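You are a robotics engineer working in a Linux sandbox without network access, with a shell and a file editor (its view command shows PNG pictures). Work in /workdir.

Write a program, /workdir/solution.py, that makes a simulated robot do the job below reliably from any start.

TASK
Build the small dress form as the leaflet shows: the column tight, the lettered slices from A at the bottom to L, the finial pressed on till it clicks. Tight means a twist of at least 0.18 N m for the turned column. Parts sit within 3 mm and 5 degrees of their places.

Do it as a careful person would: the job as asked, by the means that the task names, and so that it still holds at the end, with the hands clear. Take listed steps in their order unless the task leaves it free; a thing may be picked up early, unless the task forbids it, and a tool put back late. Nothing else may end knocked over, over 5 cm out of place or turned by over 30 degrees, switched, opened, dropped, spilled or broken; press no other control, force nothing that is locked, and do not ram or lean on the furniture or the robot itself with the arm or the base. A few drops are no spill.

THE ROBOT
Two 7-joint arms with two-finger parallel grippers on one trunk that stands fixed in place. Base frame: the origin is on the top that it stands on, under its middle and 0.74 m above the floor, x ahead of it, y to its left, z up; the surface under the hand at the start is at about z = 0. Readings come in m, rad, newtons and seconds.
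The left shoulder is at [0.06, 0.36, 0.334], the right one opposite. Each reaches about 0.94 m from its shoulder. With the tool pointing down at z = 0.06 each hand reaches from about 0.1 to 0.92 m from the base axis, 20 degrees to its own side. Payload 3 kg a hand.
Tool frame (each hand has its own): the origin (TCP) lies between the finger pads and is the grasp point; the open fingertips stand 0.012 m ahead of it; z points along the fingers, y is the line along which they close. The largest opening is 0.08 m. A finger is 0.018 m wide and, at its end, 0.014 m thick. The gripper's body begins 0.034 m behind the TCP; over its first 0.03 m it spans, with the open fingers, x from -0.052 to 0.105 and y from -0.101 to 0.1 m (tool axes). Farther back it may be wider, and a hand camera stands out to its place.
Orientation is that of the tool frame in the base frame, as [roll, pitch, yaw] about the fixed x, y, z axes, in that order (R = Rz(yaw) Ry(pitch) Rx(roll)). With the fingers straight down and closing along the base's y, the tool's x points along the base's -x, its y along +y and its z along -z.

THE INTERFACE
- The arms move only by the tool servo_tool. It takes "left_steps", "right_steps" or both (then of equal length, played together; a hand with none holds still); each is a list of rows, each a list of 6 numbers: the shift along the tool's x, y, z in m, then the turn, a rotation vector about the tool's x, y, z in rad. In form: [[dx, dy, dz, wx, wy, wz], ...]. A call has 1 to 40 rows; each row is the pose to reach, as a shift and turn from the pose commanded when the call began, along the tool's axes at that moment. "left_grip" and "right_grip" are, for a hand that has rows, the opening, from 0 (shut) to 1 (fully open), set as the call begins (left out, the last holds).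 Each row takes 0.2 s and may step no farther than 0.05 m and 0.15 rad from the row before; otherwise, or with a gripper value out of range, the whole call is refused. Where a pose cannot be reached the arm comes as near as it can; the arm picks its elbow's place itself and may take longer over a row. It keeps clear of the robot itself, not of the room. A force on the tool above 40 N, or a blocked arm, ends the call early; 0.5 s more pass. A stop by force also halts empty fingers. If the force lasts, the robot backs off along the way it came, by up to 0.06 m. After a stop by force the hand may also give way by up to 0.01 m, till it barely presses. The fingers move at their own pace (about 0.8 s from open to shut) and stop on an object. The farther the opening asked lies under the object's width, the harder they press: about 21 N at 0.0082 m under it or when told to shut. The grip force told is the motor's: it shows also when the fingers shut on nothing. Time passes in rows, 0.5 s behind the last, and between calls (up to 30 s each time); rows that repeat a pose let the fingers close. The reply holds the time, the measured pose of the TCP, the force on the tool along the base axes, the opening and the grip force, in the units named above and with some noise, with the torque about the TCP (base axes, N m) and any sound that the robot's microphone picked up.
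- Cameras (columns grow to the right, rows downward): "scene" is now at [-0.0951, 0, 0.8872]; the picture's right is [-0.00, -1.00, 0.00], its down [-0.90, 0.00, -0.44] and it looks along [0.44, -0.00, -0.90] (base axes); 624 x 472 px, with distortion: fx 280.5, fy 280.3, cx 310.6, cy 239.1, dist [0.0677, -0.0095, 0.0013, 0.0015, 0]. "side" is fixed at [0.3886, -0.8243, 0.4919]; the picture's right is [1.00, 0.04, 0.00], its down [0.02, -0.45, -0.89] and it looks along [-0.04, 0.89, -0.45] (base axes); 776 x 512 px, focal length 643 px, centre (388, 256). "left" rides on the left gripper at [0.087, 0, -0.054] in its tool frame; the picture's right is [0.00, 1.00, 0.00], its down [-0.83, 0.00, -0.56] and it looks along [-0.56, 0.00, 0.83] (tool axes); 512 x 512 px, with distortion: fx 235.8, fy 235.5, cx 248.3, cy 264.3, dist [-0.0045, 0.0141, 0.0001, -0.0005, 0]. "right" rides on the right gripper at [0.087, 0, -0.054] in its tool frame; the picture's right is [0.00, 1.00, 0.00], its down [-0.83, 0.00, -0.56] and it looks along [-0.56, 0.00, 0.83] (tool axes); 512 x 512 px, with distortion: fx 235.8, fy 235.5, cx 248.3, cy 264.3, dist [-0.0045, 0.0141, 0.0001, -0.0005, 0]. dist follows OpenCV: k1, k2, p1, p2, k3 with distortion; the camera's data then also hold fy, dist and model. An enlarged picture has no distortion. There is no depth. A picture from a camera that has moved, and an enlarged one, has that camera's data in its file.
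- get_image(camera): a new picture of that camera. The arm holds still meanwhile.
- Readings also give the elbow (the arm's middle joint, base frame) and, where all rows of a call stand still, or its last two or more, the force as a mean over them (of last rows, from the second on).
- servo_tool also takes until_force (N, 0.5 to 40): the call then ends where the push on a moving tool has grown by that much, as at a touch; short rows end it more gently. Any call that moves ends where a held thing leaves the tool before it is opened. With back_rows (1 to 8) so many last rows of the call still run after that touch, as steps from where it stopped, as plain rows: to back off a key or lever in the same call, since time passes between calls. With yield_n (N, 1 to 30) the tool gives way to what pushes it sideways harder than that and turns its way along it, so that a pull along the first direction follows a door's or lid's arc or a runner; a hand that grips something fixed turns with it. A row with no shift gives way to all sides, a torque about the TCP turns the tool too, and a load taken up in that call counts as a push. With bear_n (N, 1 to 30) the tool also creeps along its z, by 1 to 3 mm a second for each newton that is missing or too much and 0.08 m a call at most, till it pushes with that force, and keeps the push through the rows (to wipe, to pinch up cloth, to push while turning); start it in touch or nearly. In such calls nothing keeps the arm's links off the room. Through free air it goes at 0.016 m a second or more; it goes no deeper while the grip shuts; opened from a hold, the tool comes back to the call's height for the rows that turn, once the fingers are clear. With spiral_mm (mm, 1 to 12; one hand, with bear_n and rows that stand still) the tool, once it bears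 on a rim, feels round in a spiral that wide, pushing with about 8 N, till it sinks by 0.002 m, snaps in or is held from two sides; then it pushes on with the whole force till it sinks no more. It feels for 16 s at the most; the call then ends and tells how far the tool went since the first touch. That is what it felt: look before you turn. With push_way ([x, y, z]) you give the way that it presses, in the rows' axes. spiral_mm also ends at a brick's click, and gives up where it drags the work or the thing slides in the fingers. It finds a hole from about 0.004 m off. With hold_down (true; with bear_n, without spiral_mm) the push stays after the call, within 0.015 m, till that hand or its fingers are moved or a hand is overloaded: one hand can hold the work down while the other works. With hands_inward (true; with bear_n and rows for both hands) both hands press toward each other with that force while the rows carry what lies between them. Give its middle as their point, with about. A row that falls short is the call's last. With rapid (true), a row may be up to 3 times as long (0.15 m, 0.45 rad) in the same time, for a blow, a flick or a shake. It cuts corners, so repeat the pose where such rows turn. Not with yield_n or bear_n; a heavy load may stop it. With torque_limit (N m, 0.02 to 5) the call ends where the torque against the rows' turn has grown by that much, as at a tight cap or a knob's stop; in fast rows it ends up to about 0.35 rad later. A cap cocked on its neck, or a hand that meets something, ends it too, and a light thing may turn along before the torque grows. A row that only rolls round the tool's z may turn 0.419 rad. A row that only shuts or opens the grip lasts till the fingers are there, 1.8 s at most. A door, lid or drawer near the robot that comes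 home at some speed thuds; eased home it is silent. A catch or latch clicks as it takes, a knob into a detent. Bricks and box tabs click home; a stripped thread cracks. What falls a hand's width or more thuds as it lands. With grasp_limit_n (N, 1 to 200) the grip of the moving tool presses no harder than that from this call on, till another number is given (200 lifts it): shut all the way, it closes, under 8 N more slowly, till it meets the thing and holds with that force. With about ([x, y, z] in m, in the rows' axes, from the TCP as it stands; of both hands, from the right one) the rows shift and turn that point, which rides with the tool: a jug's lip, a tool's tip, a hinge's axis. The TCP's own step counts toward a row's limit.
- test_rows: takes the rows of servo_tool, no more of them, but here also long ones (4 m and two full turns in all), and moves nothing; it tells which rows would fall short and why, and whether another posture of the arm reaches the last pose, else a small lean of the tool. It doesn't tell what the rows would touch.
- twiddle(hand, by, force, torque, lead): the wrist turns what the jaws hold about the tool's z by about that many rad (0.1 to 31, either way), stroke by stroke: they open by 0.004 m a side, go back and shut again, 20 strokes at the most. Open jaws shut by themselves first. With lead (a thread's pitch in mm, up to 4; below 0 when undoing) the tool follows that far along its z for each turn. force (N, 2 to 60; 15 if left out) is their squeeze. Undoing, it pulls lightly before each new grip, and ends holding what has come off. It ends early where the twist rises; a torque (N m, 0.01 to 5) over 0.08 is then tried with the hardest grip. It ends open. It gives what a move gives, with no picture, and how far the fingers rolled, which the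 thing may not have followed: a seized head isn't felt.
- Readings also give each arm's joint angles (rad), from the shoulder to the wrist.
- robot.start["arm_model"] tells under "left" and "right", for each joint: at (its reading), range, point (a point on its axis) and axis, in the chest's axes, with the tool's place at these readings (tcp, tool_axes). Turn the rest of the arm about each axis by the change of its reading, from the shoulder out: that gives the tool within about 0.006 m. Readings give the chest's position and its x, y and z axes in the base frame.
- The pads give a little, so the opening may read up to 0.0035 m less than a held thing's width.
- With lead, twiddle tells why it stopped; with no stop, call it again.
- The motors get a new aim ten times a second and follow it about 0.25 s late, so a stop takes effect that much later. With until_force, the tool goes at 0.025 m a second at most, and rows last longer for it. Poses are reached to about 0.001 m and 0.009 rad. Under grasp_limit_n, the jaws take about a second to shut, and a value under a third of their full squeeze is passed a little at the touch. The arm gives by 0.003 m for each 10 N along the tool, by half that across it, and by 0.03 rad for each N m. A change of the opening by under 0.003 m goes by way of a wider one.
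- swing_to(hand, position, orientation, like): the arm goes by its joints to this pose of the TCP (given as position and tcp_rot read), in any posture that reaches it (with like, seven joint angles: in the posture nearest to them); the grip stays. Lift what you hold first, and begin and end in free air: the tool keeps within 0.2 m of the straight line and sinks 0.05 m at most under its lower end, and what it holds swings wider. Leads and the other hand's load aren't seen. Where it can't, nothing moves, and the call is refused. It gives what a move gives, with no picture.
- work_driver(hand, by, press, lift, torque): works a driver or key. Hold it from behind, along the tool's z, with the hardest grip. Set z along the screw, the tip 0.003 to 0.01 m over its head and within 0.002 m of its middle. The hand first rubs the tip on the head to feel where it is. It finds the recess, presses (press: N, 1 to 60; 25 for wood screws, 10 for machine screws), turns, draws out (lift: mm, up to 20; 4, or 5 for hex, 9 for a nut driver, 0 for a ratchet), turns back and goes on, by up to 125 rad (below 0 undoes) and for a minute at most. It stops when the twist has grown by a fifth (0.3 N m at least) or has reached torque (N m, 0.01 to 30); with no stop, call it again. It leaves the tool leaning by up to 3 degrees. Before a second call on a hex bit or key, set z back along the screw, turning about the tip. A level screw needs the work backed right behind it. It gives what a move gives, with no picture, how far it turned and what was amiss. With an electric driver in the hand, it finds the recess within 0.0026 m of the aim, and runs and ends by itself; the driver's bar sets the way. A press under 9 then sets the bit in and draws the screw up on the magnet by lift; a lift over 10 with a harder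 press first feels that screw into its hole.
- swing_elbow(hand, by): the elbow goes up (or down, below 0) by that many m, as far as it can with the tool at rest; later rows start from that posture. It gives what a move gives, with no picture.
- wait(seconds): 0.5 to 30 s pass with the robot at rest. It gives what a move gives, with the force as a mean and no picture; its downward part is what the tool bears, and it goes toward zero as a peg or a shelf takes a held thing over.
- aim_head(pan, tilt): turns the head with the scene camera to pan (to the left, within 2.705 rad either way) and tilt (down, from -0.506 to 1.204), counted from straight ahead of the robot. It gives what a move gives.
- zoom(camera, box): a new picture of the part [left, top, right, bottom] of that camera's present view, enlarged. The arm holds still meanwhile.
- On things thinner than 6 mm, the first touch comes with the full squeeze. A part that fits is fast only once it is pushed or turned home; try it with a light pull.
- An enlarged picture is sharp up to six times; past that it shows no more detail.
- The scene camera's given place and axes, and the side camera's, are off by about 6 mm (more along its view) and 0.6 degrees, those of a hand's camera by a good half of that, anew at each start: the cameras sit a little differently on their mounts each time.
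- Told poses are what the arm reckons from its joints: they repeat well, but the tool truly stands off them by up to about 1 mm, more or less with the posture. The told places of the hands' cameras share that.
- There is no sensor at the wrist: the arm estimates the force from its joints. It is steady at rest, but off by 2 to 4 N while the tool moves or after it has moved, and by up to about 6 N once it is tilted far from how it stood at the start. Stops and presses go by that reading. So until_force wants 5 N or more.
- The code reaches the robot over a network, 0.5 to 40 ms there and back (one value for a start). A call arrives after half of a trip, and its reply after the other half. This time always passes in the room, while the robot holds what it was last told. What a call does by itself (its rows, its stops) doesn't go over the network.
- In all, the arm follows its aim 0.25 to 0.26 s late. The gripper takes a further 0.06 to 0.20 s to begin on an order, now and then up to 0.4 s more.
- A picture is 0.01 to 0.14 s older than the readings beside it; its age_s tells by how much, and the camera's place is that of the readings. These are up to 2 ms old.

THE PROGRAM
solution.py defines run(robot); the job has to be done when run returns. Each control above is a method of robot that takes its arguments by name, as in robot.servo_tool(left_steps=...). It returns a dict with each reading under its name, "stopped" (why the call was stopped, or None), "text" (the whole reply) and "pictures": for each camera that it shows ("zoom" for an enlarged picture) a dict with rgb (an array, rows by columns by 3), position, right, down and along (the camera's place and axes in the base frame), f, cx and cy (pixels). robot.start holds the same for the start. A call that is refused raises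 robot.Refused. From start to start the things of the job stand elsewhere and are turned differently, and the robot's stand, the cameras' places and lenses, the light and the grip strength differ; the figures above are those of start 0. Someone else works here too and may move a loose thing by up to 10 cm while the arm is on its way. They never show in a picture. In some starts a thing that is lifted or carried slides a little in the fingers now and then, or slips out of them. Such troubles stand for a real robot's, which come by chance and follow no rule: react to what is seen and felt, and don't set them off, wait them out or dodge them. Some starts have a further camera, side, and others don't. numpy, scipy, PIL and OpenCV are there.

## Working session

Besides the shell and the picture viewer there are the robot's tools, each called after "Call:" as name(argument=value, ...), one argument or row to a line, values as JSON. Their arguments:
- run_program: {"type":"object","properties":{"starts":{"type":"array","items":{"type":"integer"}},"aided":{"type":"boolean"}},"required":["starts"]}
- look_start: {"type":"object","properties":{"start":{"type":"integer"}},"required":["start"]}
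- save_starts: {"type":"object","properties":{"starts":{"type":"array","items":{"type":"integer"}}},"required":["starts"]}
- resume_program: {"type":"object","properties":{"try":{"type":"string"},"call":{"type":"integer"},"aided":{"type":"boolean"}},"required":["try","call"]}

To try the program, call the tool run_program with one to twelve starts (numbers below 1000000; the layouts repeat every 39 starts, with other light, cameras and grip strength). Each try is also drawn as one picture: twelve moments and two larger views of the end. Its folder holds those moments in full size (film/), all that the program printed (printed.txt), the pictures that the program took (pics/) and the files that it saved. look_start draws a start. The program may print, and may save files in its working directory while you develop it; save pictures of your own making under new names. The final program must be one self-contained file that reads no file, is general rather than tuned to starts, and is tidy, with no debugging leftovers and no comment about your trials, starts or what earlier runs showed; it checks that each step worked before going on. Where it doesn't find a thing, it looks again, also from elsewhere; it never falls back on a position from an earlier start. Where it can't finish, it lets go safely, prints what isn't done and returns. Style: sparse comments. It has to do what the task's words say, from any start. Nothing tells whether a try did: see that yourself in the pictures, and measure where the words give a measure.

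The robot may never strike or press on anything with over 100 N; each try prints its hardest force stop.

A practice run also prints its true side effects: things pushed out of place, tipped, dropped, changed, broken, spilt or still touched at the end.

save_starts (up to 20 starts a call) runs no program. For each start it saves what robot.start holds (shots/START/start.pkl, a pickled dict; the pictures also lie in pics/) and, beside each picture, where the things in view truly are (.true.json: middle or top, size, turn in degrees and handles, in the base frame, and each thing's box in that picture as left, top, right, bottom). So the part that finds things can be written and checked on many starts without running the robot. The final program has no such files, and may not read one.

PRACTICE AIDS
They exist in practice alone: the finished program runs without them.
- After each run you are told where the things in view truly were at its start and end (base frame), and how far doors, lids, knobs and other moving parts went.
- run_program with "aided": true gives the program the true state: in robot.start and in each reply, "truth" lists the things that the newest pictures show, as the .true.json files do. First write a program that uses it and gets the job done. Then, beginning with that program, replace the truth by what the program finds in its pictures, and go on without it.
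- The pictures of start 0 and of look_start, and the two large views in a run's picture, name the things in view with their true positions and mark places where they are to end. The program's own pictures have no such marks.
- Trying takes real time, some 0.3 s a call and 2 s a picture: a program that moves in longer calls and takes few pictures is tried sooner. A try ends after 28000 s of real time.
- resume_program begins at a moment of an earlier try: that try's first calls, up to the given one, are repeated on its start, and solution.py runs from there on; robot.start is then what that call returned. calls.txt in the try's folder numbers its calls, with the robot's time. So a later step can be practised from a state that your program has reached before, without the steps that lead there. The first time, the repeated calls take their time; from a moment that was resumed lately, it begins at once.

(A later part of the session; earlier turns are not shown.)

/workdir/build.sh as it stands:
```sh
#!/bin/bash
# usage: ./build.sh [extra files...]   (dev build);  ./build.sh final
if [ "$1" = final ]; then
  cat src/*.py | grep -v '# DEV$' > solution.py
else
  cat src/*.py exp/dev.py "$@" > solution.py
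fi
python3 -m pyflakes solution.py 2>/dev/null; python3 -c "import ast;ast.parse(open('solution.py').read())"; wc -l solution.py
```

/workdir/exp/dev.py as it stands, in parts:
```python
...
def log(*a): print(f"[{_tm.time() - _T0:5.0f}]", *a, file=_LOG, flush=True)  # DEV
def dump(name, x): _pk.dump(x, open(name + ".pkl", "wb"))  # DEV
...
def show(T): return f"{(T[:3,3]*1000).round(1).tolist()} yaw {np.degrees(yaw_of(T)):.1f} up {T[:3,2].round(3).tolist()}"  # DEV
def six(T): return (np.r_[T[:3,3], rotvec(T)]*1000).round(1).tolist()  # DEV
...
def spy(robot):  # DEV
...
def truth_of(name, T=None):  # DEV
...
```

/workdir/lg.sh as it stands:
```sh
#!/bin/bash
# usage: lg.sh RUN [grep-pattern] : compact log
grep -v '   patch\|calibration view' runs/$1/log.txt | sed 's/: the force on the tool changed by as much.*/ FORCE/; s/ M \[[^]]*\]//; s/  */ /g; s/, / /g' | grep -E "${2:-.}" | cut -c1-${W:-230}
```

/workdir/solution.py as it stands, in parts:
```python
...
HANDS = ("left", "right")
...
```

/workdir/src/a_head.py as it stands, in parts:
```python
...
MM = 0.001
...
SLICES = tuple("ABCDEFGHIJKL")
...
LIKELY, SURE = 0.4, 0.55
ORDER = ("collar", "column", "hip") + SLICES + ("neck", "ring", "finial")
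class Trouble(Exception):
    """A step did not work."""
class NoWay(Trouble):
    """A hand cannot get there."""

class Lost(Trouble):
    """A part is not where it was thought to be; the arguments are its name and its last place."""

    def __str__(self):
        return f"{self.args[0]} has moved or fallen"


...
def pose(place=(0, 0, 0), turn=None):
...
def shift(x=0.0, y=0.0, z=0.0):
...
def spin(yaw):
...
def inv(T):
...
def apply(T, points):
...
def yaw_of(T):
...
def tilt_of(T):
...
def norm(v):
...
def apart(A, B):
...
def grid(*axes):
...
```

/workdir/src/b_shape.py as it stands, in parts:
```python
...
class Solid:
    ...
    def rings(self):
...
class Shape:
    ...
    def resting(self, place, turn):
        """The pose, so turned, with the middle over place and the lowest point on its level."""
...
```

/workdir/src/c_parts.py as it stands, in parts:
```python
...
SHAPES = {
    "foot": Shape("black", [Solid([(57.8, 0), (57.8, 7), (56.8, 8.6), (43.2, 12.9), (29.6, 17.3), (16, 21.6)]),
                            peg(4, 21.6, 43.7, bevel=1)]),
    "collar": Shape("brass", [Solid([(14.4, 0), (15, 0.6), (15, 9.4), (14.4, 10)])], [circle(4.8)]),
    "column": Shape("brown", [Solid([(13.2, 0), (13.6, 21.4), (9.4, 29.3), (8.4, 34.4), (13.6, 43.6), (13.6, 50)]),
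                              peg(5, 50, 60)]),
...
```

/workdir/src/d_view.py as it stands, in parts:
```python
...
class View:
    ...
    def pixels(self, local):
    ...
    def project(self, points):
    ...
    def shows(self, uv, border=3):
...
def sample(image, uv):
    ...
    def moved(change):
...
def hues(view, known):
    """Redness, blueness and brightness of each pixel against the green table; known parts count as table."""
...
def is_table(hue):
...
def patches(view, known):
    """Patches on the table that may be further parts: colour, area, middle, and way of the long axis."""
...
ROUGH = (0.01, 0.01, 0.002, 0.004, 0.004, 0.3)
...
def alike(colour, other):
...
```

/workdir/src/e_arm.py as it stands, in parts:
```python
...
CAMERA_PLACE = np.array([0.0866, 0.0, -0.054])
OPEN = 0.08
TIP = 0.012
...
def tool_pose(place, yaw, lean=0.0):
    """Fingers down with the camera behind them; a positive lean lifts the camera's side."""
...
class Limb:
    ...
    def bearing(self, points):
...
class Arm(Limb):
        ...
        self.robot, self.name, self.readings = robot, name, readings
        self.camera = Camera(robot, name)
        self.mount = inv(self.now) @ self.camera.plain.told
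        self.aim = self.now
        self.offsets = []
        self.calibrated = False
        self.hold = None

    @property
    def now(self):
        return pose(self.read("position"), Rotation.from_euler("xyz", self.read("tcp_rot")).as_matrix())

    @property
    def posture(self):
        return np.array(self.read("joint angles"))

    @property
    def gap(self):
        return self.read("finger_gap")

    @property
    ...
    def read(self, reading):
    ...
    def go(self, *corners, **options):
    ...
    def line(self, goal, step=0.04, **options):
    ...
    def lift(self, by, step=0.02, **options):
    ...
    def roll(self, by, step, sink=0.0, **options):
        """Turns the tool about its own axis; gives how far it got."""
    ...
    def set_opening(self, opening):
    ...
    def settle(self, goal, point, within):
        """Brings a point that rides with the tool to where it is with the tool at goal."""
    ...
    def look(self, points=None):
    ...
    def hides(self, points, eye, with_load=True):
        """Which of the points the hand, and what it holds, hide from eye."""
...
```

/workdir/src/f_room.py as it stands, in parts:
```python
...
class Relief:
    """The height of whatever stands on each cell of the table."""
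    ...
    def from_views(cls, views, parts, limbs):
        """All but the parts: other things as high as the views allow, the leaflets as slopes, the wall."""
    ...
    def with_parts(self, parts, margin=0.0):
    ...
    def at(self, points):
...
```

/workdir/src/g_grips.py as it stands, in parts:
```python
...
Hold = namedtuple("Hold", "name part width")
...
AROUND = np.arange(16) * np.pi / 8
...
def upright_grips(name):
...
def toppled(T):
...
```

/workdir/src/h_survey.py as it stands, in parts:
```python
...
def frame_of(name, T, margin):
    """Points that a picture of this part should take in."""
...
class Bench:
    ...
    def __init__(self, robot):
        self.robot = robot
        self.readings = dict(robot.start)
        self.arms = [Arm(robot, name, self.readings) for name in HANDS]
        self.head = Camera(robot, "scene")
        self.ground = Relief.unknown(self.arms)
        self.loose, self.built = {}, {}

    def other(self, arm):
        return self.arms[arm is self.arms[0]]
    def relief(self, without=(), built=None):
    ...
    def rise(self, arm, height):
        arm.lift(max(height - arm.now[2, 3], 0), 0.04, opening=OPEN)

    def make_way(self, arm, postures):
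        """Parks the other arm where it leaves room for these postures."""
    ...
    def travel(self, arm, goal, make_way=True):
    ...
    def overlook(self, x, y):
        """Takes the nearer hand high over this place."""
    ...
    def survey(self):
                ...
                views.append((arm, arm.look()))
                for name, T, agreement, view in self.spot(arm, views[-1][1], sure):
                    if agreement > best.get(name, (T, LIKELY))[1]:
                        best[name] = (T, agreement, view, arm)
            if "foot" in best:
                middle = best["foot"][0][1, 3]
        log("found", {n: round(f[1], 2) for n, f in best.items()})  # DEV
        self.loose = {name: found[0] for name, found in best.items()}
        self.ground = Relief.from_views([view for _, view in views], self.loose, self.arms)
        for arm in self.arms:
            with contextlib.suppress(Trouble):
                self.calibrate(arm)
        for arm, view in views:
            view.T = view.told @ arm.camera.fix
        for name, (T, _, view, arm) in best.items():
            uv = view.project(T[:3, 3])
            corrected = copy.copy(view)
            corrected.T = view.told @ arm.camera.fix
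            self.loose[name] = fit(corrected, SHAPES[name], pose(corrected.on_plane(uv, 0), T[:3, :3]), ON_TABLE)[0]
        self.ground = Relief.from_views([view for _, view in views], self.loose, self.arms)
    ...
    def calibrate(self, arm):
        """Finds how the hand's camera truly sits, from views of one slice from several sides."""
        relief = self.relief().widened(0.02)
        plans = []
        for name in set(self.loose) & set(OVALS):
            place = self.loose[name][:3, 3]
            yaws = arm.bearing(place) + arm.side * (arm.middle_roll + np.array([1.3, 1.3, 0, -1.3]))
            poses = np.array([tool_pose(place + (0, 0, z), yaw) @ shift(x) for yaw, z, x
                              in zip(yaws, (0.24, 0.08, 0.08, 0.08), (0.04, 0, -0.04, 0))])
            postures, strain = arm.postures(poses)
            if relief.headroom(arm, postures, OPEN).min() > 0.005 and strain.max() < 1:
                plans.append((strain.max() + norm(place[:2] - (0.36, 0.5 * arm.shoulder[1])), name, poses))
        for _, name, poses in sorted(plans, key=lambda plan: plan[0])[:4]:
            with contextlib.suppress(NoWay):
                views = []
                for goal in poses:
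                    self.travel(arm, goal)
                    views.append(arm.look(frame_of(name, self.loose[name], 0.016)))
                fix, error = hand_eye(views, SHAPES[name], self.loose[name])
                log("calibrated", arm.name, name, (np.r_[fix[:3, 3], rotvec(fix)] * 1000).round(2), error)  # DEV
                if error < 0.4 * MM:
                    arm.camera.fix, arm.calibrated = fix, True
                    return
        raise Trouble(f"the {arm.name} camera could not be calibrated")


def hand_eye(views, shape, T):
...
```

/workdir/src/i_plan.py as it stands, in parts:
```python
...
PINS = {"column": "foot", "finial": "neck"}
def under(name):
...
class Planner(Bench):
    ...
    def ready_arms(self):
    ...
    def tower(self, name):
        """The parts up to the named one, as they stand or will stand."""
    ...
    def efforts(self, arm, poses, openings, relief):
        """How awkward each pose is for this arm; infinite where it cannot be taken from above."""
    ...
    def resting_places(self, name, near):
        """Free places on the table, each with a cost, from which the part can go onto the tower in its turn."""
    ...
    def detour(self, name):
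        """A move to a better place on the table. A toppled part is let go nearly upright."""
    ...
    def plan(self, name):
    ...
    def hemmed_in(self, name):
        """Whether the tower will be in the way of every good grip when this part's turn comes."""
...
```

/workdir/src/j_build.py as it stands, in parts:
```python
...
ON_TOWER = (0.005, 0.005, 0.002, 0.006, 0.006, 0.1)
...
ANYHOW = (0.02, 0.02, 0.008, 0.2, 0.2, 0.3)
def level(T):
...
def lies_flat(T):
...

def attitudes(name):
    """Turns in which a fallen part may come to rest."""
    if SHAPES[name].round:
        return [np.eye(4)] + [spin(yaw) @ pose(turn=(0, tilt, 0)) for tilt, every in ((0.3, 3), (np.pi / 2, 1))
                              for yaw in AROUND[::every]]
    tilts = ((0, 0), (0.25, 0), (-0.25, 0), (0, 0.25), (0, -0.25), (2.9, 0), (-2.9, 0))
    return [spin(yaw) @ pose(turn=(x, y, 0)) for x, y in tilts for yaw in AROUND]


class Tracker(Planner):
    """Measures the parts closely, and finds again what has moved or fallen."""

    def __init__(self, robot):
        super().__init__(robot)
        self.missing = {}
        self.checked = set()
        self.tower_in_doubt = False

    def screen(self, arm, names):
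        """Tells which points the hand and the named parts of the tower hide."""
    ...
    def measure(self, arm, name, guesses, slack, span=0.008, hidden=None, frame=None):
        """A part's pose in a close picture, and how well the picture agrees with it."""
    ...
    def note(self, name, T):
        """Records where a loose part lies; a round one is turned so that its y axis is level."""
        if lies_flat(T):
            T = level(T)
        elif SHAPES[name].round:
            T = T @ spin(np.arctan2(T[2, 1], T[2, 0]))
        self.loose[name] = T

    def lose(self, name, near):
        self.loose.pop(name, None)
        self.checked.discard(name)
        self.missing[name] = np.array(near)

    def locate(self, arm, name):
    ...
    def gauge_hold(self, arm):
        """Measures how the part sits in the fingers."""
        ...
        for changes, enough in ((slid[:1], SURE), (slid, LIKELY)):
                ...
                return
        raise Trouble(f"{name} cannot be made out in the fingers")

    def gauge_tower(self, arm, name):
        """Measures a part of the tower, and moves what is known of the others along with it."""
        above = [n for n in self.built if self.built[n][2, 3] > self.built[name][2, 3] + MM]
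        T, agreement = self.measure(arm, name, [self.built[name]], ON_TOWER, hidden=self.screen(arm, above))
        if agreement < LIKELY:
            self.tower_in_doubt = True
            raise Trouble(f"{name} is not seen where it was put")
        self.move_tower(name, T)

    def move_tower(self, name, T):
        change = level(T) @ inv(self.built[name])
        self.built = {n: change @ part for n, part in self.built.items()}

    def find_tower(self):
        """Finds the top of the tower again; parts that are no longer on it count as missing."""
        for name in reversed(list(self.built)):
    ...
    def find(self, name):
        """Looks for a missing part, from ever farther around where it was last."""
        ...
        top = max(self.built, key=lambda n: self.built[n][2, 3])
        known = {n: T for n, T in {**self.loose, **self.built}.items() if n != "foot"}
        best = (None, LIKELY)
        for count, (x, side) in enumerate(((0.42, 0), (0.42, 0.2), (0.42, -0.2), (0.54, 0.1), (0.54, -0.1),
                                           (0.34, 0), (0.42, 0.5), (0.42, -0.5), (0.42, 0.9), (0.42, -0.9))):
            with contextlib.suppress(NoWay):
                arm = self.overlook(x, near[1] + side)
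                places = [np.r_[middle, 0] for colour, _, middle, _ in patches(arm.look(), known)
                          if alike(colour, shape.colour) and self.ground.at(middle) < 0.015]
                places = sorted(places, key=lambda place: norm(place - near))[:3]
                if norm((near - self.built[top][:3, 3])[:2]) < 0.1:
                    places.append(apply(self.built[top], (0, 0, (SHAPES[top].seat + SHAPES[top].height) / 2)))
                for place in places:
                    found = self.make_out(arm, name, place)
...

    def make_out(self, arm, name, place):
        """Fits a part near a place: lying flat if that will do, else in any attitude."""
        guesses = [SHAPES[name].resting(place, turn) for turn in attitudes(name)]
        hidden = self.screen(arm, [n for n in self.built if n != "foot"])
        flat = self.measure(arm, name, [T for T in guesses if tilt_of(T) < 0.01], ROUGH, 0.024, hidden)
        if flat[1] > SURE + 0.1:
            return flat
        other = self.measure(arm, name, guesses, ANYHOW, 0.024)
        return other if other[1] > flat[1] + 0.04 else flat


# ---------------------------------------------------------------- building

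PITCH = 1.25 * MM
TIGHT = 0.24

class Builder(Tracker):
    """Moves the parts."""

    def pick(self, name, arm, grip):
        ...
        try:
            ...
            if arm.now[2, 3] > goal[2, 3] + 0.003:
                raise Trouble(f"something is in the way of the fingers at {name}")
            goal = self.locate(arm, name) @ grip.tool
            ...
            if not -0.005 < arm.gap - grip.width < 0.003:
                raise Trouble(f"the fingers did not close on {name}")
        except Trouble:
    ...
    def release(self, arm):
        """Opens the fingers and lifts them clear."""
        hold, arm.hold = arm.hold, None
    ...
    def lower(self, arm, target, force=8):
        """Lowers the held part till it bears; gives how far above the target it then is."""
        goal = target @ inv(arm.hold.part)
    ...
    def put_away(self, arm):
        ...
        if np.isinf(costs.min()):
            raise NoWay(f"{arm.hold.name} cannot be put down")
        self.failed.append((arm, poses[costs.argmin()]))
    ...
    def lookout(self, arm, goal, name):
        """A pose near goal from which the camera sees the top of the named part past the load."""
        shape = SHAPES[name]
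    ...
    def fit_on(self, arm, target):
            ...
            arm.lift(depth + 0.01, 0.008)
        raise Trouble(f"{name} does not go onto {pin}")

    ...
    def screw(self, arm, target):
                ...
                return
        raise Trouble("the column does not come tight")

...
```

```bash
cd /workdir && ./lg.sh 011_start3 'measure|TROUBLE' | cut -c1-90 | head -16; ./lg.sh 011_start6 'measure|TROUBLE' | cut -c1-90 | head -22;  ls runs/011_start6/m0*column* | head -20 | tr '\n' ' '; python3 mont.py tmp/a.png 4 0.65 runs/011_start3/m00[6-9]_*.jpg runs/011_start3/m01[0-3]_*.jpg
```

```text
[ 83] measure 1 collar 0.65 [272.8 -68.0 -0.1] yaw -0.0 up [0.003 0.003 1.0] moved [0.1 0.
[ 86] measure 2 collar 0.66 [273.0 -68.0 -0.1] yaw -0.0 up [0.002 0.003 1.0] moved [0.2 0.
[ 94] measure 3 foot 0.64 [460.3 81.4 -0.1] yaw 0.0 up [-0.002 0.001 1.0] moved [-0.2 0.3 
[ 95] measure 4 collar 0.75 [460.5 81.0 65.5] yaw 22.6 up [-0.003 0.014 1.0] moved [-0.5 -
[ 107] measure 5 collar 0.52 [460.0 81.2 21.7] yaw 22.5 up [0.002 0.006 1.0] moved [-0.3 -
[ 113] measure 6 column 0.62 [280.5 34.1 -0.8] yaw 0.0 up [-0.002 -0.001 1.0] moved [0.1 -
[ 116] measure 7 column 0.61 [280.7 33.9 -0.5] yaw 0.0 up [-0.003 -0.001 1.0] moved [0.3 -
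[ 125] measure 8 foot 0.66 [460.4 81.1 0.1] yaw 0.0 up [-0.001 0.003 1.0] moved [0.1 -0.3 
[ 126] measure 9 column 0.6 [459.5 81.6 76.7] yaw 22.5 up [0.006 -0.005 1.0] moved [-0.2 0
[ 145] measure 10 column 0.58 [461.1 81.3 36.5] yaw 119.8 up [0.002 0.003 1.0] moved [0.5 
[ 163] measure 11 column 0.58 [459.7 79.7 35.6] yaw 120.2 up [0.003 0.003 1.0] moved [-0.3
[ 179] measure 12 column 0.58 [459.7 79.9 35.0] yaw 119.8 up [0.002 0.003 1.0] moved [0.6 
[ 196] measure 13 column 0.56 [459.2 79.1 34.3] yaw 119.9 up [0.003 0.002 1.0] moved [0.2 
[ 210] measure 14 column 0.6 [459.6 79.1 33.2] yaw 119.9 up [0.002 0.004 1.0] moved [-0.2 
[ 231] measure 15 column 0.37 [457.7 77.8 33.6] yaw 119.5 up [0.03 0.007 1.0] moved [0.0 1
[ 231] TROUBLE Lost column has moved or fallen
[ 104] measure 1 collar 0.63 [279.3 300.3 -0.1] yaw -0.0 up [-0.001 -0.0 1.0] moved [0.6 0
[ 108] measure 2 collar 0.63 [279.1 300.3 0.1] yaw -0.0 up [-0.002 0.001 1.0] moved [-0.2 
[ 117] measure 3 foot 0.76 [354.1 445.6 0.4] yaw 0.0 up [0.001 0.003 1.0] moved [0.1 0.1 1
[ 119] measure 4 collar 0.72 [382.0 456.4 66.4] yaw 45.1 up [0.004 -0.014 1.0] moved [-0.5
[ 136] measure 5 collar 0.69 [354.0 445.9 22.2] yaw 45.0 up [0.001 0.0 1.0] moved [0.1 0.3
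[ 146] measure 6 column 0.77 [177.2 469.9 -0.9] yaw -0.0 up [0.0 0.005 1.0] moved [1.0 -0.
[ 150] measure 7 column 0.7 [177.2 470.3 -0.6] yaw -0.0 up [-0.001 0.004 1.0] moved [-0.1 
[ 159] measure 8 column 0.74 [299.8 615.4 35.4] yaw -44.8 up [0.003 0.009 1.0] moved [0.1 
[ 173] measure 9 column 0.56 [301.2 615.5 -0.8] yaw -45.0 up [0.004 0.002 1.0] moved [0.9 
[ 178] measure 10 column 0.59 [301.0 615.5 -0.2] yaw -45.0 up [0.004 0.001 1.0] moved [-0.
[ 187] measure 11 foot 0.79 [354.4 445.8 0.5] yaw 0.0 up [0.001 0.001 1.0] moved [0.2 0.2 
[ 188] measure 12 column 0.62 [381.6 433.7 77.1] yaw -67.5 up [0.0 0.0 1.0] moved [0.4 0.2
[ 199] measure 13 column 0.58 [354.5 446.2 36.5] yaw 41.2 up [-0.001 0.007 1.0] moved [-0.
[ 215] measure 14 column 0.57 [354.6 446.2 35.7] yaw 41.5 up [0.0 0.007 1.0] moved [-0.9 -
[ 228] measure 15 column 0.54 [354.4 446.4 34.9] yaw 41.3 up [0.001 0.007 1.0] moved [-0.1
[ 246] measure 16 column 0.58 [354.5 446.3 34.2] yaw 41.2 up [-0.0 0.007 1.0] moved [-0.2 
[ 264] measure 17 column 0.58 [354.5 446.1 33.5] yaw 41.1 up [-0.001 0.006 1.0] moved [-1.
[ 274] 154.8 l servo [354.5 446.0 81.9] yaw -2.59 gap 25.6 F [-1.2 -1.0 1.4] stopped in ro
[ 282] measure 18 column 0.37 [354.5 443.7 33.3] yaw 41.2 up [0.0 0.025 1.0] moved [-1.8 -
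[ 282] TROUBLE Lost column has moved or fallen
[ 289] measure 19 column 0.74 [355.4 447.4 32.9] yaw 0.0 up [-0.002 -0.0 1.0] moved [1.0 1
[ 297] measure 20 column 0.43 [353.8 445.9 33.0] yaw 6.3 up [0.036 0.031 0.999] moved [-1.
runs/011_start6/m006_column.jpg runs/011_start6/m007_column.jpg runs/011_start6/m008_column.jpg runs/011_start6/m009_column.jpg runs/011_start6/m010_column.jpg runs/011_start6/m012_column.jpg runs/011_start6/m013_column.jpg runs/011_start6/m014_column.jpg runs/011_start6/m015_column.jpg runs/011_start6/m016_column.jpg runs/011_start6/m017_column.jpg runs/011_start6/m018_column.jpg runs/011_start6/m019_column.jpg runs/011_start6/m020_column.jpg runs/011_start6/m021_column.jpg runs/011_start6/m022_column.jpg runs/011_start6/m023_column.jpg runs/011_start6/m024_column.jpg runs/011_start6/m025_column.jpg runs/011_start6/m026_column.jpg 
```

View /workdir/tmp/a.png

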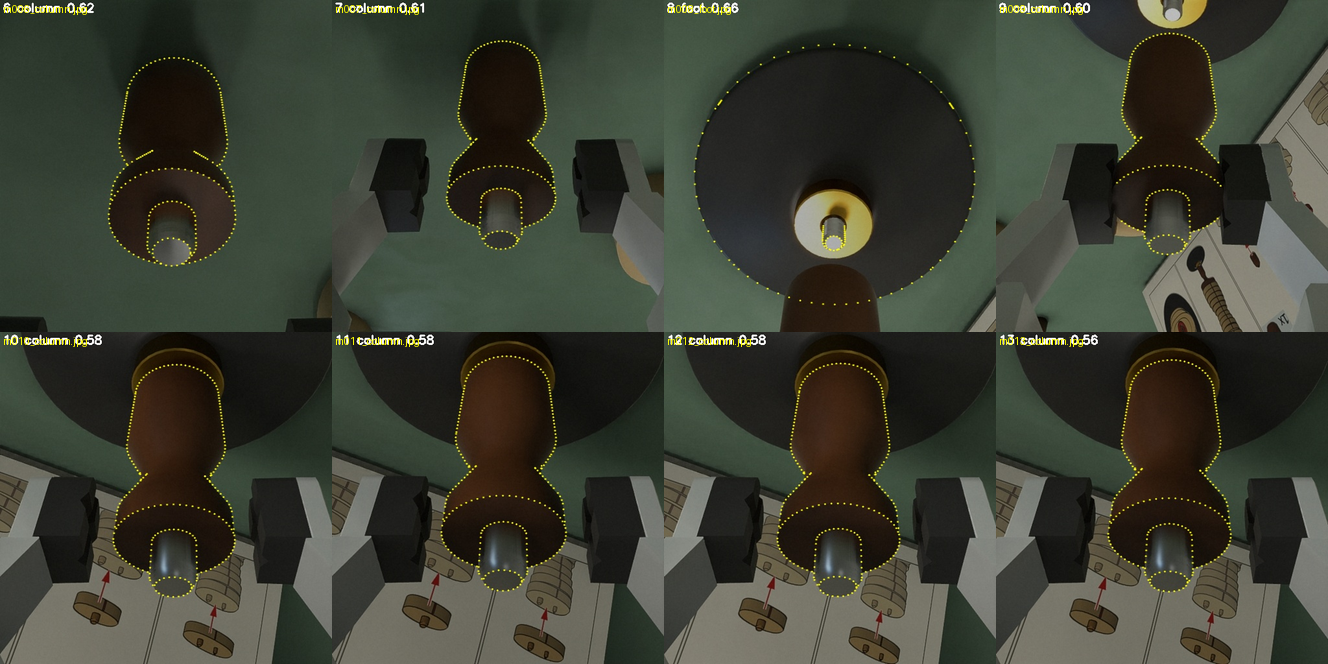

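```bash
cd /workdir && mkdir -p old && cp -r src old/src_ctx2 && python3 - <<'EOF'
import re
s=open('src/j_build.py').read()
a=s.index("# ---------------------------------------------------------------- building")
track=s[:a]
track=track.replace('''        self.missing = {}
        self.checked = set()
        self.tower_in_doubt = False
''','''        self.tower_in_doubt = False
''')
track=track.replace('''        """Records where a loose part lies; a round one is turned so that its y axis is level."""
        if lies_flat(T):
            T = level(T)
        elif SHAPES[name].round:
            T = T @ spin(np.arctan2(T[2, 1], T[2, 0]))
        self.loose[name] = T

    def lose(self, name, near):
        self.loose.pop(name, None)
        self.checked.discard(name)
        self.missing[name] = np.array(near)
''','''        """Records where a loose part lies; a toppled round one is turned so that its y axis is level."""
        if tilt_of(T) < 0.05:
            T = level(T)
        elif SHAPES[name].round and toppled(T):
            T = T @ spin(np.arctan2(T[2, 1], T[2, 0]))
        self.loose[name] = T

    def take_stock(self, view):
        """Parts in whose place the view shows the bare table count as missing."""
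        table = is_table(hues(view, {})).astype(np.float32)
        for name, T in list(self.loose.items()):
            uv = view.project(apply(T, SHAPES[name].body.rings().mean(0) * (0.55, 0.55, 1)))
            if view.shows(uv).all() and sample(table, uv[None]).mean() > 0.25:
                self.lose(name, T[:3, 3])
''')
track=track.replace('''            self.tower_in_doubt = True
            raise Trouble(f"{name} is not seen where it was put")
        self.move_tower(name, T)

    def move_tower(self, name, T):
        change = level(T) @ inv(self.built[name])
        self.built = {n: change @ part for n, part in self.built.items()}
''','''            self.tower_in_doubt = True
            raise Trouble(f"{name} is not seen where it was put")
        self.move_tower(name, T)
        return T[2, 3] - self.built[name][2, 3]

    def move_tower(self, name, T):
        change = level(T) @ inv(self.built[name])
        change[2, 3] = 0
        self.built = {n: change @ part for n, part in self.built.items()}
''')
track=track.replace('''    def gauge_tower(self, arm, name):
        """Measures a part of the tower, and moves what is known of the others along with it."""
        above = [n for n in self.built if self.built[n][2, 3] > self.built[name][2, 3] + MM]
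        T, agreement = self.measure(arm, name, [self.built[name]], ON_TOWER, hidden=self.screen(arm, above))
''','''    def gauge_tower(self, arm, name, proud=0.0):
        """Measures where the tower stands by one of its parts; gives how far that part is above its seat."""
        above = [n for n in self.built if self.built[n][2, 3] > self.built[name][2, 3] + MM]
        T, agreement = self.measure(arm, name, [self.built[name] @ shift(z=proud)], ON_TOWER, hidden=self.screen(arm, above))
''')
track=track.replace('''                arm = self.overlook(x, near[1] + side)
                places = [np.r_[middle, 0] for colour, _, middle, _ in patches(arm.look(), known)
                          if alike(colour, shape.colour) and self.ground.at(middle) < 0.015]
''','''                arm = self.overlook(x, near[1] + side)
                view = arm.look()
                self.take_stock(view)
                known = {n: T for n, T in {**self.loose, **self.built}.items() if n != "foot"}
                places = [np.r_[middle, 0] for colour, _, middle, _ in patches(view, known)
                          if alike(colour, shape.colour) and (count >= 3 or self.ground.at(middle) < 0.015)]
''')
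track=track.replace('''        known = {n: T for n, T in {**self.loose, **self.built}.items() if n != "foot"}
        best = (None, LIKELY)
''','''        best = (None, LIKELY)
''')
a2=track.index("    def make_out(")
track=track[:a2]+'''    def make_out(self, arm, name, place):
        """Fits a part near a place, in the plainest attitude that will do."""
        hidden = self.screen(arm, [n for n in self.built if n != "foot"])
        best = (None, 0.0)
        for count, turns in enumerate(attitudes(name)):
            guesses = [SHAPES[name].resting(place, turn) for turn in turns]
            found = self.measure(arm, name, guesses, ANYHOW if count else ROUGH, 0.024, hidden)
            if not count or found[1] > best[1] + 0.04 * count:
                best = found
            if best[1] > SURE + 0.1 * (not count):
                break
        return best


'''
a3=track.index("def attitudes("); a4=track.index("class Tracker")
track=track[:a3]+'''def attitudes(name):
    """Turns in which a fallen part may come to rest: flat, leaning on something, and toppled."""
    if SHAPES[name].round:
        kinds = (([(0, 0)], [0]), ([(0, 0.3)], AROUND[::3]), ([(0, np.pi / 2)], AROUND))
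    else:
        kinds = (([(0, 0)], AROUND), ([(0.3, 0), (-0.3, 0), (0, 0.25), (0, -0.25)], AROUND), ([(2.9, 0), (-2.9, 0)], AROUND))
    return [[spin(yaw) @ pose(turn=(x, y, 0)) for x, y in tilts for yaw in yaws] for tilts, yaws in kinds]


'''+track[a4:]
open('src/j_track.py','w').write(track)
import os; os.remove('src/j_build.py')

s=open('src/h_survey.py').read()
s=s.replace('''        self.loose, self.built = {}, {}

''','''        self.loose, self.built, self.missing = {}, {}, {}
        self.checked = set()

    def lose(self, name, near):
        log("   missing", name)  # DEV
        self.loose.pop(name, None)
        self.checked.discard(name)
        self.missing[name] = np.array(near)

''')
s=s.replace('''        arm.lift(max(height - arm.now[2, 3], 0), 0.04, opening=OPEN)
''','''        if arm.now[2, 3] < height - 0.01:
            arm.lift(height - arm.now[2, 3], 0.04)
''')
s=s.replace('''        self.ground = Relief.from_views([view for _, view in views], self.loose, self.arms)
        dump(''','''        self.ground = Relief.from_views([view for _, view in views], self.loose, self.arms)
        for name in self.missing:
            del self.loose[name]
        dump(''')
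s=s.replace('''                    arm.camera.fix, arm.calibrated = fix, True
                    return
''','''                    arm.camera.fix, arm.calibrated = fix, True
                    return
                self.lose(name, self.loose[name][:3, 3])
                self.rise(arm, 0.16)
''')
open('src/h_survey.py','w').write(s)
EOF
cat > src/k_build.py <<'EOF'
# ---------------------------------------------------------------- building

PITCH = 1.25 * MM
TIGHT = 0.3
# How far above its seat a part may stand before it is screwed or pressed home.
PROUD = {"column": 0.008, "finial": 0.007}


class Builder(Tracker):
    """Moves the parts."""

    def __init__(self, robot):
        super().__init__(robot)
        self.unfastened = set()

    def pick(self, name, arm, grip):
        goal = self.loose[name] @ grip.tool
        hover = shift(z=frame_of(name, self.loose[name], 0.034)[:, 2].max() - goal[2, 3])
        arm.set_opening(grip.opening)
        self.travel(arm, hover @ goal)
        goal = self.locate(arm, name) @ grip.tool
        try:
            arm.go(shift(z=-0.016) @ hover @ goal)
            arm.line(goal, 0.005, until_force=8)
            if arm.now[2, 3] > goal[2, 3] + 0.003:
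                raise Trouble(f"something is in the way of the fingers at {name}")
            goal = self.locate(arm, name) @ grip.tool
            arm.settle(goal, (0, 0, 0), MM)
            arm.set_opening(0)
            if not -0.005 < arm.gap - grip.width < 0.003:
                raise Trouble(f"the fingers did not close on {name}")
        except Trouble:
            arm.set_opening(grip.opening)
            raise
        part = inv(arm.now) @ self.loose.pop(name)
        part[1, 3] = inv(grip.tool)[1, 3]
        arm.hold = Hold(name, part, arm.gap)
        arm.lift(0.03, 0.012)

    def release(self, arm):
        """Opens the fingers and lifts them clear."""
        hold, arm.hold = arm.hold, None
        clear = frame_of(hold.name, arm.now @ hold.part, 0.028)[:, 2].max()
        arm.set_opening(min(hold.width + 0.016, OPEN))
        arm.lift(max(clear - arm.now[2, 3], 0.02))

    def lower(self, arm, target, force=8, step=0.0025):
        """Lowers the held part till it bears; gives how far above the target it then is."""
        goal = target @ inv(arm.hold.part)
        arm.lift(goal[2, 3] - arm.now[2, 3] - 0.003, step, until_force=force)
        return (arm.now @ arm.hold.part)[2, 3] - target[2, 3]

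    def set_down(self, arm, target):
        name = arm.hold.name
        self.travel(arm, shift(z=0.045) @ target @ inv(arm.hold.part))
        with contextlib.suppress(Unseen):
            self.gauge_hold(arm)
        arm.go(shift(z=0.04) @ target @ inv(arm.hold.part))
        if self.lower(arm, target, 7, 0.004) > 0.005:
            self.ground = self.ground.with_parts({name: target @ shift(z=MM - SHAPES[name].seat)})
            raise Trouble(f"something is in the way under {name}")
        self.release(arm)
        self.loose[name] = shift(*target[:2, 3]) @ spin(yaw_of(target))

    def put_away(self, arm):
        places = self.resting_places(arm.hold.name, arm.now[:3, 3] * (1, 1, 0))
        poses = [T @ inv(arm.hold.part) for T, _ in places]
        costs = self.efforts(arm, shift(z=0.004) @ poses, arm.gap + 0.016, self.relief()) + [cost for _, cost in places]
        if np.isinf(costs.min()):
            raise NoWay(f"{arm.hold.name} cannot be put down")
        self.failed.append((arm, poses[costs.argmin()]))
        self.set_down(arm, places[costs.argmin()][0])
        self.failed.pop()

    def lookout(self, arm, goal, name):
        """A pose near goal from which the camera sees the top of the named part past the load."""
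        shape = SHAPES[name]
        points = apply(self.built[name], shape.points[shape.points[:, 2] >= shape.seat])
        steps = grid((0, -0.03, -0.055, -0.08, -0.105), (0, -0.04, 0.04), (0.045, 0.075, 0.11))
        poses = [pose(apply(spin(yaw_of(goal)), step)) @ goal for step in steps]
        costs = 0.4 * self.efforts(arm, poses, arm.gap, self.relief()) + 2 * norm(steps * (1, 2, 1))
        for k, T in enumerate(poses):
            framed = arm.camera.plain.shows(arm.camera.plain.pixels(apply(inv(T @ arm.mount), points)), 25)
            hidden = arm.hides(apply(arm.now @ inv(T), points), apply(arm.now, CAMERA_PLACE))
            costs[k] += 2 * np.mean(hidden | ~framed)
        return poses[costs.argmin()]

    def fit_on(self, arm, target):
        """Lowers the held part onto the pins of the tower; gives its seat, as this hand measures it, and the gap left."""
        name = arm.hold.name
        pin = PINS.get(name, under(name))
        for _ in range(3):
            self.travel(arm, self.lookout(arm, target @ inv(arm.hold.part), pin))
            rise = self.gauge_tower(arm, pin)
            self.gauge_hold(arm)
            seat = self.tower(name)[name]
            depth = self.built[pin][2, 3] + SHAPES[pin].height - seat[2, 3]
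            target = shift(z=rise) @ (seat if name in SLICES else pose(seat[:3, 3], target[:3, :3]))
            above = shift(z=depth + 0.003) @ target @ inv(arm.hold.part)
            arm.go(shift(z=0.012) @ above, above)
            arm.settle(above, arm.hold.part[:3, 3], 0.5 * MM)
            left = self.lower(arm, target)
            log("   LEFT", name, round(left * 1000, 1), "of", round(depth * 1000, 1), "rise", round(rise * 1000, 1), six(inv(target) @ arm.now @ arm.hold.part))  # DEV
            if left < PROUD.get(name, 0.002):
                return target, left
            arm.lift(depth + 0.01, 0.008)
        raise Trouble(f"{name} does not go onto {pin}")

    def mount(self, arm, target):
        name = arm.hold.name
        target, left = self.fit_on(arm, target)
        self.release(arm)
        T, agreement = self.measure(arm, name, [target @ shift(z=left)], ON_TOWER)
        if agreement < LIKELY or T[2, 3] - target[2, 3] > PROUD.get(name, 0.0025):
            raise Lost(name, target[:3, 3])
        self.built[name] = pose(self.tower(name)[name][:3, 3], target[:3, :3])
        self.unfastened |= {name} & set(PROUD)

    def longest_stroke(self):
        """The arm that can roll farthest on the column, the yaw at which it begins, and how far it gets."""
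        place = apply(self.built["column"], upright_grips("column")[0].tool[:3, 3])
        strokes = []
        for arm in self.ready_arms:
            yaws = arm.bearing(place) + arm.side * arm.middle_roll + np.linspace(2.2, -2.2, 23)
            costs = self.efforts(arm, [tool_pose(place, yaw) for yaw in yaws], 0.04, self.relief(built={}))
            for run, in ndimage.find_objects(ndimage.label(np.isfinite(costs))[0]):
                merit = np.ptp(yaws[run]) - costs[run].mean() - norm(arm.now[:3, 3] - place)
                strokes.append((merit, arm, yaws[run][0], np.ptp(yaws[run])))
        if not any(stroke[3] > 0.7 for stroke in strokes):
            raise NoWay("no hand can turn the column")
        return max((stroke for stroke in strokes if stroke[3] > 0.7), key=lambda stroke: stroke[0])[1:]

    def screw(self):
        """Runs the column down in long strokes, till it is seated and the twist stops two strokes in a row."""
        arm, yaw, stroke = self.longest_stroke()
        grip, proud, stops = upright_grips("column")[0], 0.004, 0

        def first_pose():
            return tool_pose(self.built["column"][:3, 3] + grip.tool[:3, 3] + (0, 0, proud), yaw)

        arm.set_opening(grip.opening)
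        self.travel(arm, shift(z=0.04) @ first_pose())
        self.make_way(arm, arm.posture + np.outer((-0.6, 0, 0.6), (-1, 0, 1, 0, -0.5, 0, 0)))
        for _ in range(5 + int(50 / stroke)):
            proud = self.gauge_tower(arm, "column", proud)
            arm.go(first_pose())
            arm.settle(first_pose(), (0, 0, 0), 0.8 * MM)
            try:
                arm.set_opening(0)
                # Bearing down keeps the foot from turning along.
                arm.lift(-0.004)
                sink = np.clip(proud, 0, PITCH * stroke / (2 * np.pi))
                rolled = arm.roll(stroke, 0.08 if stops else 0.15 if proud < 1.6 * MM else 0.4, sink, torque_limit=TIGHT)
            finally:
                arm.set_opening(grip.opening)
            log("   stroke", round(rolled, 2), "of", round(stroke, 1), "proud", round(proud * 1000, 1), truth_of("foot"))  # DEV
            stops = stops + 1 if rolled < stroke - 0.1 and proud < 2 * MM else 0
            if stops >= 2:
                self.unfastened.remove("column")
                return arm.lift(0.045)
            arm.roll(-rolled, 0.4)
        raise Trouble("the column does not come tight")

    def press(self):
        """Presses the finial home with a fingertip."""
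        top = apply(self.built["finial"], (0, 0, SHAPES["finial"].height + TIP))
        poses = [tool_pose(top, yaw) for yaw in AROUND]
        costs = [self.efforts(arm, poses, 0.0, self.relief(built={})) + [0.2 * sum(apart(arm.now, T)) for T in poses]
                 for arm in self.ready_arms]
        which, k = np.unravel_index(np.argmin(costs), np.shape(costs))
        arm = self.ready_arms[which]
        self.travel(arm, shift(z=0.03) @ poses[k])
        proud = self.gauge_tower(arm, "finial", 0.003)
        top = apply(self.built["finial"], (0, 0, SHAPES["finial"].height + TIP))
        above = tool_pose(top + (0, 0, proud + 0.004), AROUND[k]) @ shift(y=0.005)
        arm.set_opening(0)
        arm.go(above)
        for force in (15, 25, 35):
            reply = arm.lift(top[2] - arm.now[2, 3] - 0.012, 0.001, until_force=force)
            log("   press", force, round((arm.now[2, 3] - top[2]) * 1000, 1))  # DEV
            arm.go(above)
            if "click" in reply["text"]:
                break
        arm.lift(0.02, opening=0.04)
        proud = self.gauge_tower(arm, "finial")
        log("   pressed", round(proud * 1000, 1))  # DEV
        self.unfastened.remove("finial")

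    def carry_out(self, name, plan):
        log("PLAN", name, plan.arm.name, round(plan.cost, 1), "grip", plan.grip.cost, "final", plan.final, show(plan.target))  # DEV
        self.failed.append((plan.arm, self.loose[name] @ plan.grip.tool))
        self.pick(name, plan.arm, plan.grip)
        (self.mount if plan.final else self.set_down)(plan.arm, plan.target)
        self.failed.pop()

    def back_off(self):
        """Lifts the hands over everything that may have moved."""
        top = max(T[2, 3] + SHAPES[name].height for name, T in self.built.items())
        for arm in self.arms:
            self.rise(arm, max(top, 0.07) + 0.08)

    def step(self, name):
        """Sets right what went wrong before, then moves or fastens one part."""
        if self.tower_in_doubt:
            return self.find_tower()
        for arm in self.arms:
            if arm.hold:
                self.put_away(arm)
        while self.missing:
            self.find(next(iter(self.missing)))
        for later in set(self.loose) - self.checked - {name}:
            self.checked.add(later)
            if self.hemmed_in(later) and (plan := self.detour(later)).arm:
                return self.carry_out(later, plan)
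        if name in self.built:
            return self.screw() if name == "column" else self.press()
        return self.carry_out(name, self.plan(name))

    def build(self):
        self.survey()
        self.built["foot"] = level(self.loose.pop("foot"))
        self.assemble()

    def assemble(self):
        steps = Counter()
        while todo := [name for name in ORDER if name not in self.built or name in self.unfastened]:
            steps[todo[0]] += 1
            checkpoint(self, todo[0])  # DEV
            try:
                self.step(todo[0])
            except Trouble as trouble:
                log("TROUBLE", type(trouble).__name__, trouble); print("T:", trouble)  # DEV
                if isinstance(trouble, Lost):
                    self.lose(*trouble.args)
                if steps[todo[0]] > 8:
                    raise
                with contextlib.suppress(Trouble):
                    self.back_off()
        for arm in self.arms:
            self.travel(arm, arm.parks[0])


def run(robot):
    spy(robot)  # DEV
    builder = Builder(robot)
    try:
        builder.build()
    except Trouble as trouble:
        print(trouble)
    print("real", round(_tm.time() - _T0), "cpu", round(_tm.process_time()))  # DEV
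EOF
python3 - <<'EOF'
s=open('/workdir/src/a_head.py').read()
s=s.replace('''class Lost(Trouble):''','''class Unseen(Trouble):
    """A picture does not show what it should."""


class Lost(Trouble):''')
open('/workdir/src/a_head.py','w').write(s)
s=open('/workdir/src/j_track.py').read()
s=s.replace('raise Trouble(f"{name} cannot be made out in the fingers")','raise Unseen(f"{name} cannot be made out in the fingers")')
s=s.replace('raise Trouble(f"{name} is not seen where it was put")','raise Unseen(f"{name} is not seen where it was put")')
open('/workdir/src/j_track.py','w').write(s)
s=open('/workdir/src/e_arm.py').read()
s=s.replace('''    @property
    def twist(self):
        return -np.dot(self.read("torque"), self.now[:3, 2])

''','')
open('/workdir/src/e_arm.py','w').write(s)
EOF
head -12 runs/011_start2/calls.txt | cut -c1-200; ls exp; cat exp/resume*.py 2>/dev/null | head -40
```

```text
1 1.0 s servo_tool
2 1.9 s servo_tool
3 1.9 s zoom
4 3.7 s swing_to
5 3.7 s zoom
6 3.9 s zoom
7 4.3 s zoom
8 4.8 s zoom
9 5.2 s zoom
10 5.6 s zoom
11 6.2 s zoom
12 6.3 s zoom
base.py
cal1.py
col.py
dev.py
e1.py
e2.py
e3.py
e4.py
e5.py
e6.py
leaf.py
letters.py
plan_test.py
relief_view.py
shapes.py
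t1.py
```

```bash
cd /workdir && cat >> exp/dev.py <<'EOF'
def checkpoint(b, name):  # DEV
    t = b.readings["time"]  # DEV
    log("STEP", name, "t", t)  # DEV
    dump(f"ck_{t:.1f}", dict(loose=b.loose, built=b.built, missing=b.missing, checked=b.checked, unfastened=b.unfastened, tower_in_doubt=b.tower_in_doubt, heights=b.ground.heights.astype(np.float16), arms=[dict(fix=a.camera.fix, offsets=a.offsets, calibrated=a.calibrated, hold=a.hold and tuple(a.hold), aim=a.aim, shoulder=a.shoulder, ranges=a.ranges) for a in b.arms]))  # DEV
EOF
cat > mkresume.py <<'EOF'
#!/usr/bin/env python3
"""mkresume.py RUN TIME [extra.py]: builds solution.py that resumes from the checkpoint nearest to TIME; prints the call number."""
import sys, glob, pickle, zlib, base64, subprocess
run, t = sys.argv[1], float(sys.argv[2])
f = min(glob.glob(f'runs/{run}/ck_*.pkl'), key=lambda f: abs(float(f.split('ck_')[1][:-4]) - t))
t = float(f.split('ck_')[1][:-4])
calls = [l.split() for l in open(f'runs/{run}/calls.txt')]
call = min((c for c in calls if c[3] != 'zoom'), key=lambda c: abs(float(c[1]) - t))
blob = base64.b64encode(zlib.compress(open(f, 'rb').read(), 9)).decode()
open('tmp/resume.py', 'w').write(f'''
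def restore(robot):
    import base64, zlib
    s = _pk.loads(zlib.decompress(base64.b64decode("{blob}")))
    spy(robot)
    if "left_position" not in robot.start or "right_position" not in robot.start:
        robot.start.update(robot.wait(seconds=0.5))
    robot.start.setdefault("pictures", {{}})
    robot.start.setdefault("arm_model", {{n: dict(point=[a["shoulder"] - robot.start["chest position"]], range=a["ranges"]) for n, a in zip(HANDS, s["arms"])}})
    b = Builder(robot)
    b.ground = Relief(s.pop("heights"))
    for arm, a in zip(b.arms, s.pop("arms")):
        arm.camera.fix, arm.offsets, arm.calibrated, arm.aim = a["fix"], a["offsets"], a["calibrated"], a["aim"]
        arm.hold = a["hold"] and Hold(*a["hold"])
    vars(b).update(s)
    return b
def run(robot):
    b = restore(robot)
    try:
        b.assemble()
    except Trouble as trouble:
        print(trouble)
    print("real", round(_tm.time() - _T0), "cpu", round(_tm.process_time()))
''')
subprocess.run(['./build.sh', 'tmp/resume.py'] + sys.argv[3:])
print('checkpoint', t, 'call', call)
EOF
chmod +x mkresume.py; ./build.sh; python3 -c "
import pickle;t=pickle.load(open('runs/011_start2/truth.pkl','rb'));print([x['name'] for x in t])"
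```

```text
1728 solution.py
['form foot', 'column collar', 'hip plate', 'form slice', 'form slice', 'form slice', 'form slice', 'form slice', 'form slice', 'form slice', 'form slice', 'form slice', 'form slice', 'form slice', 'form slice', 'form neck']
```

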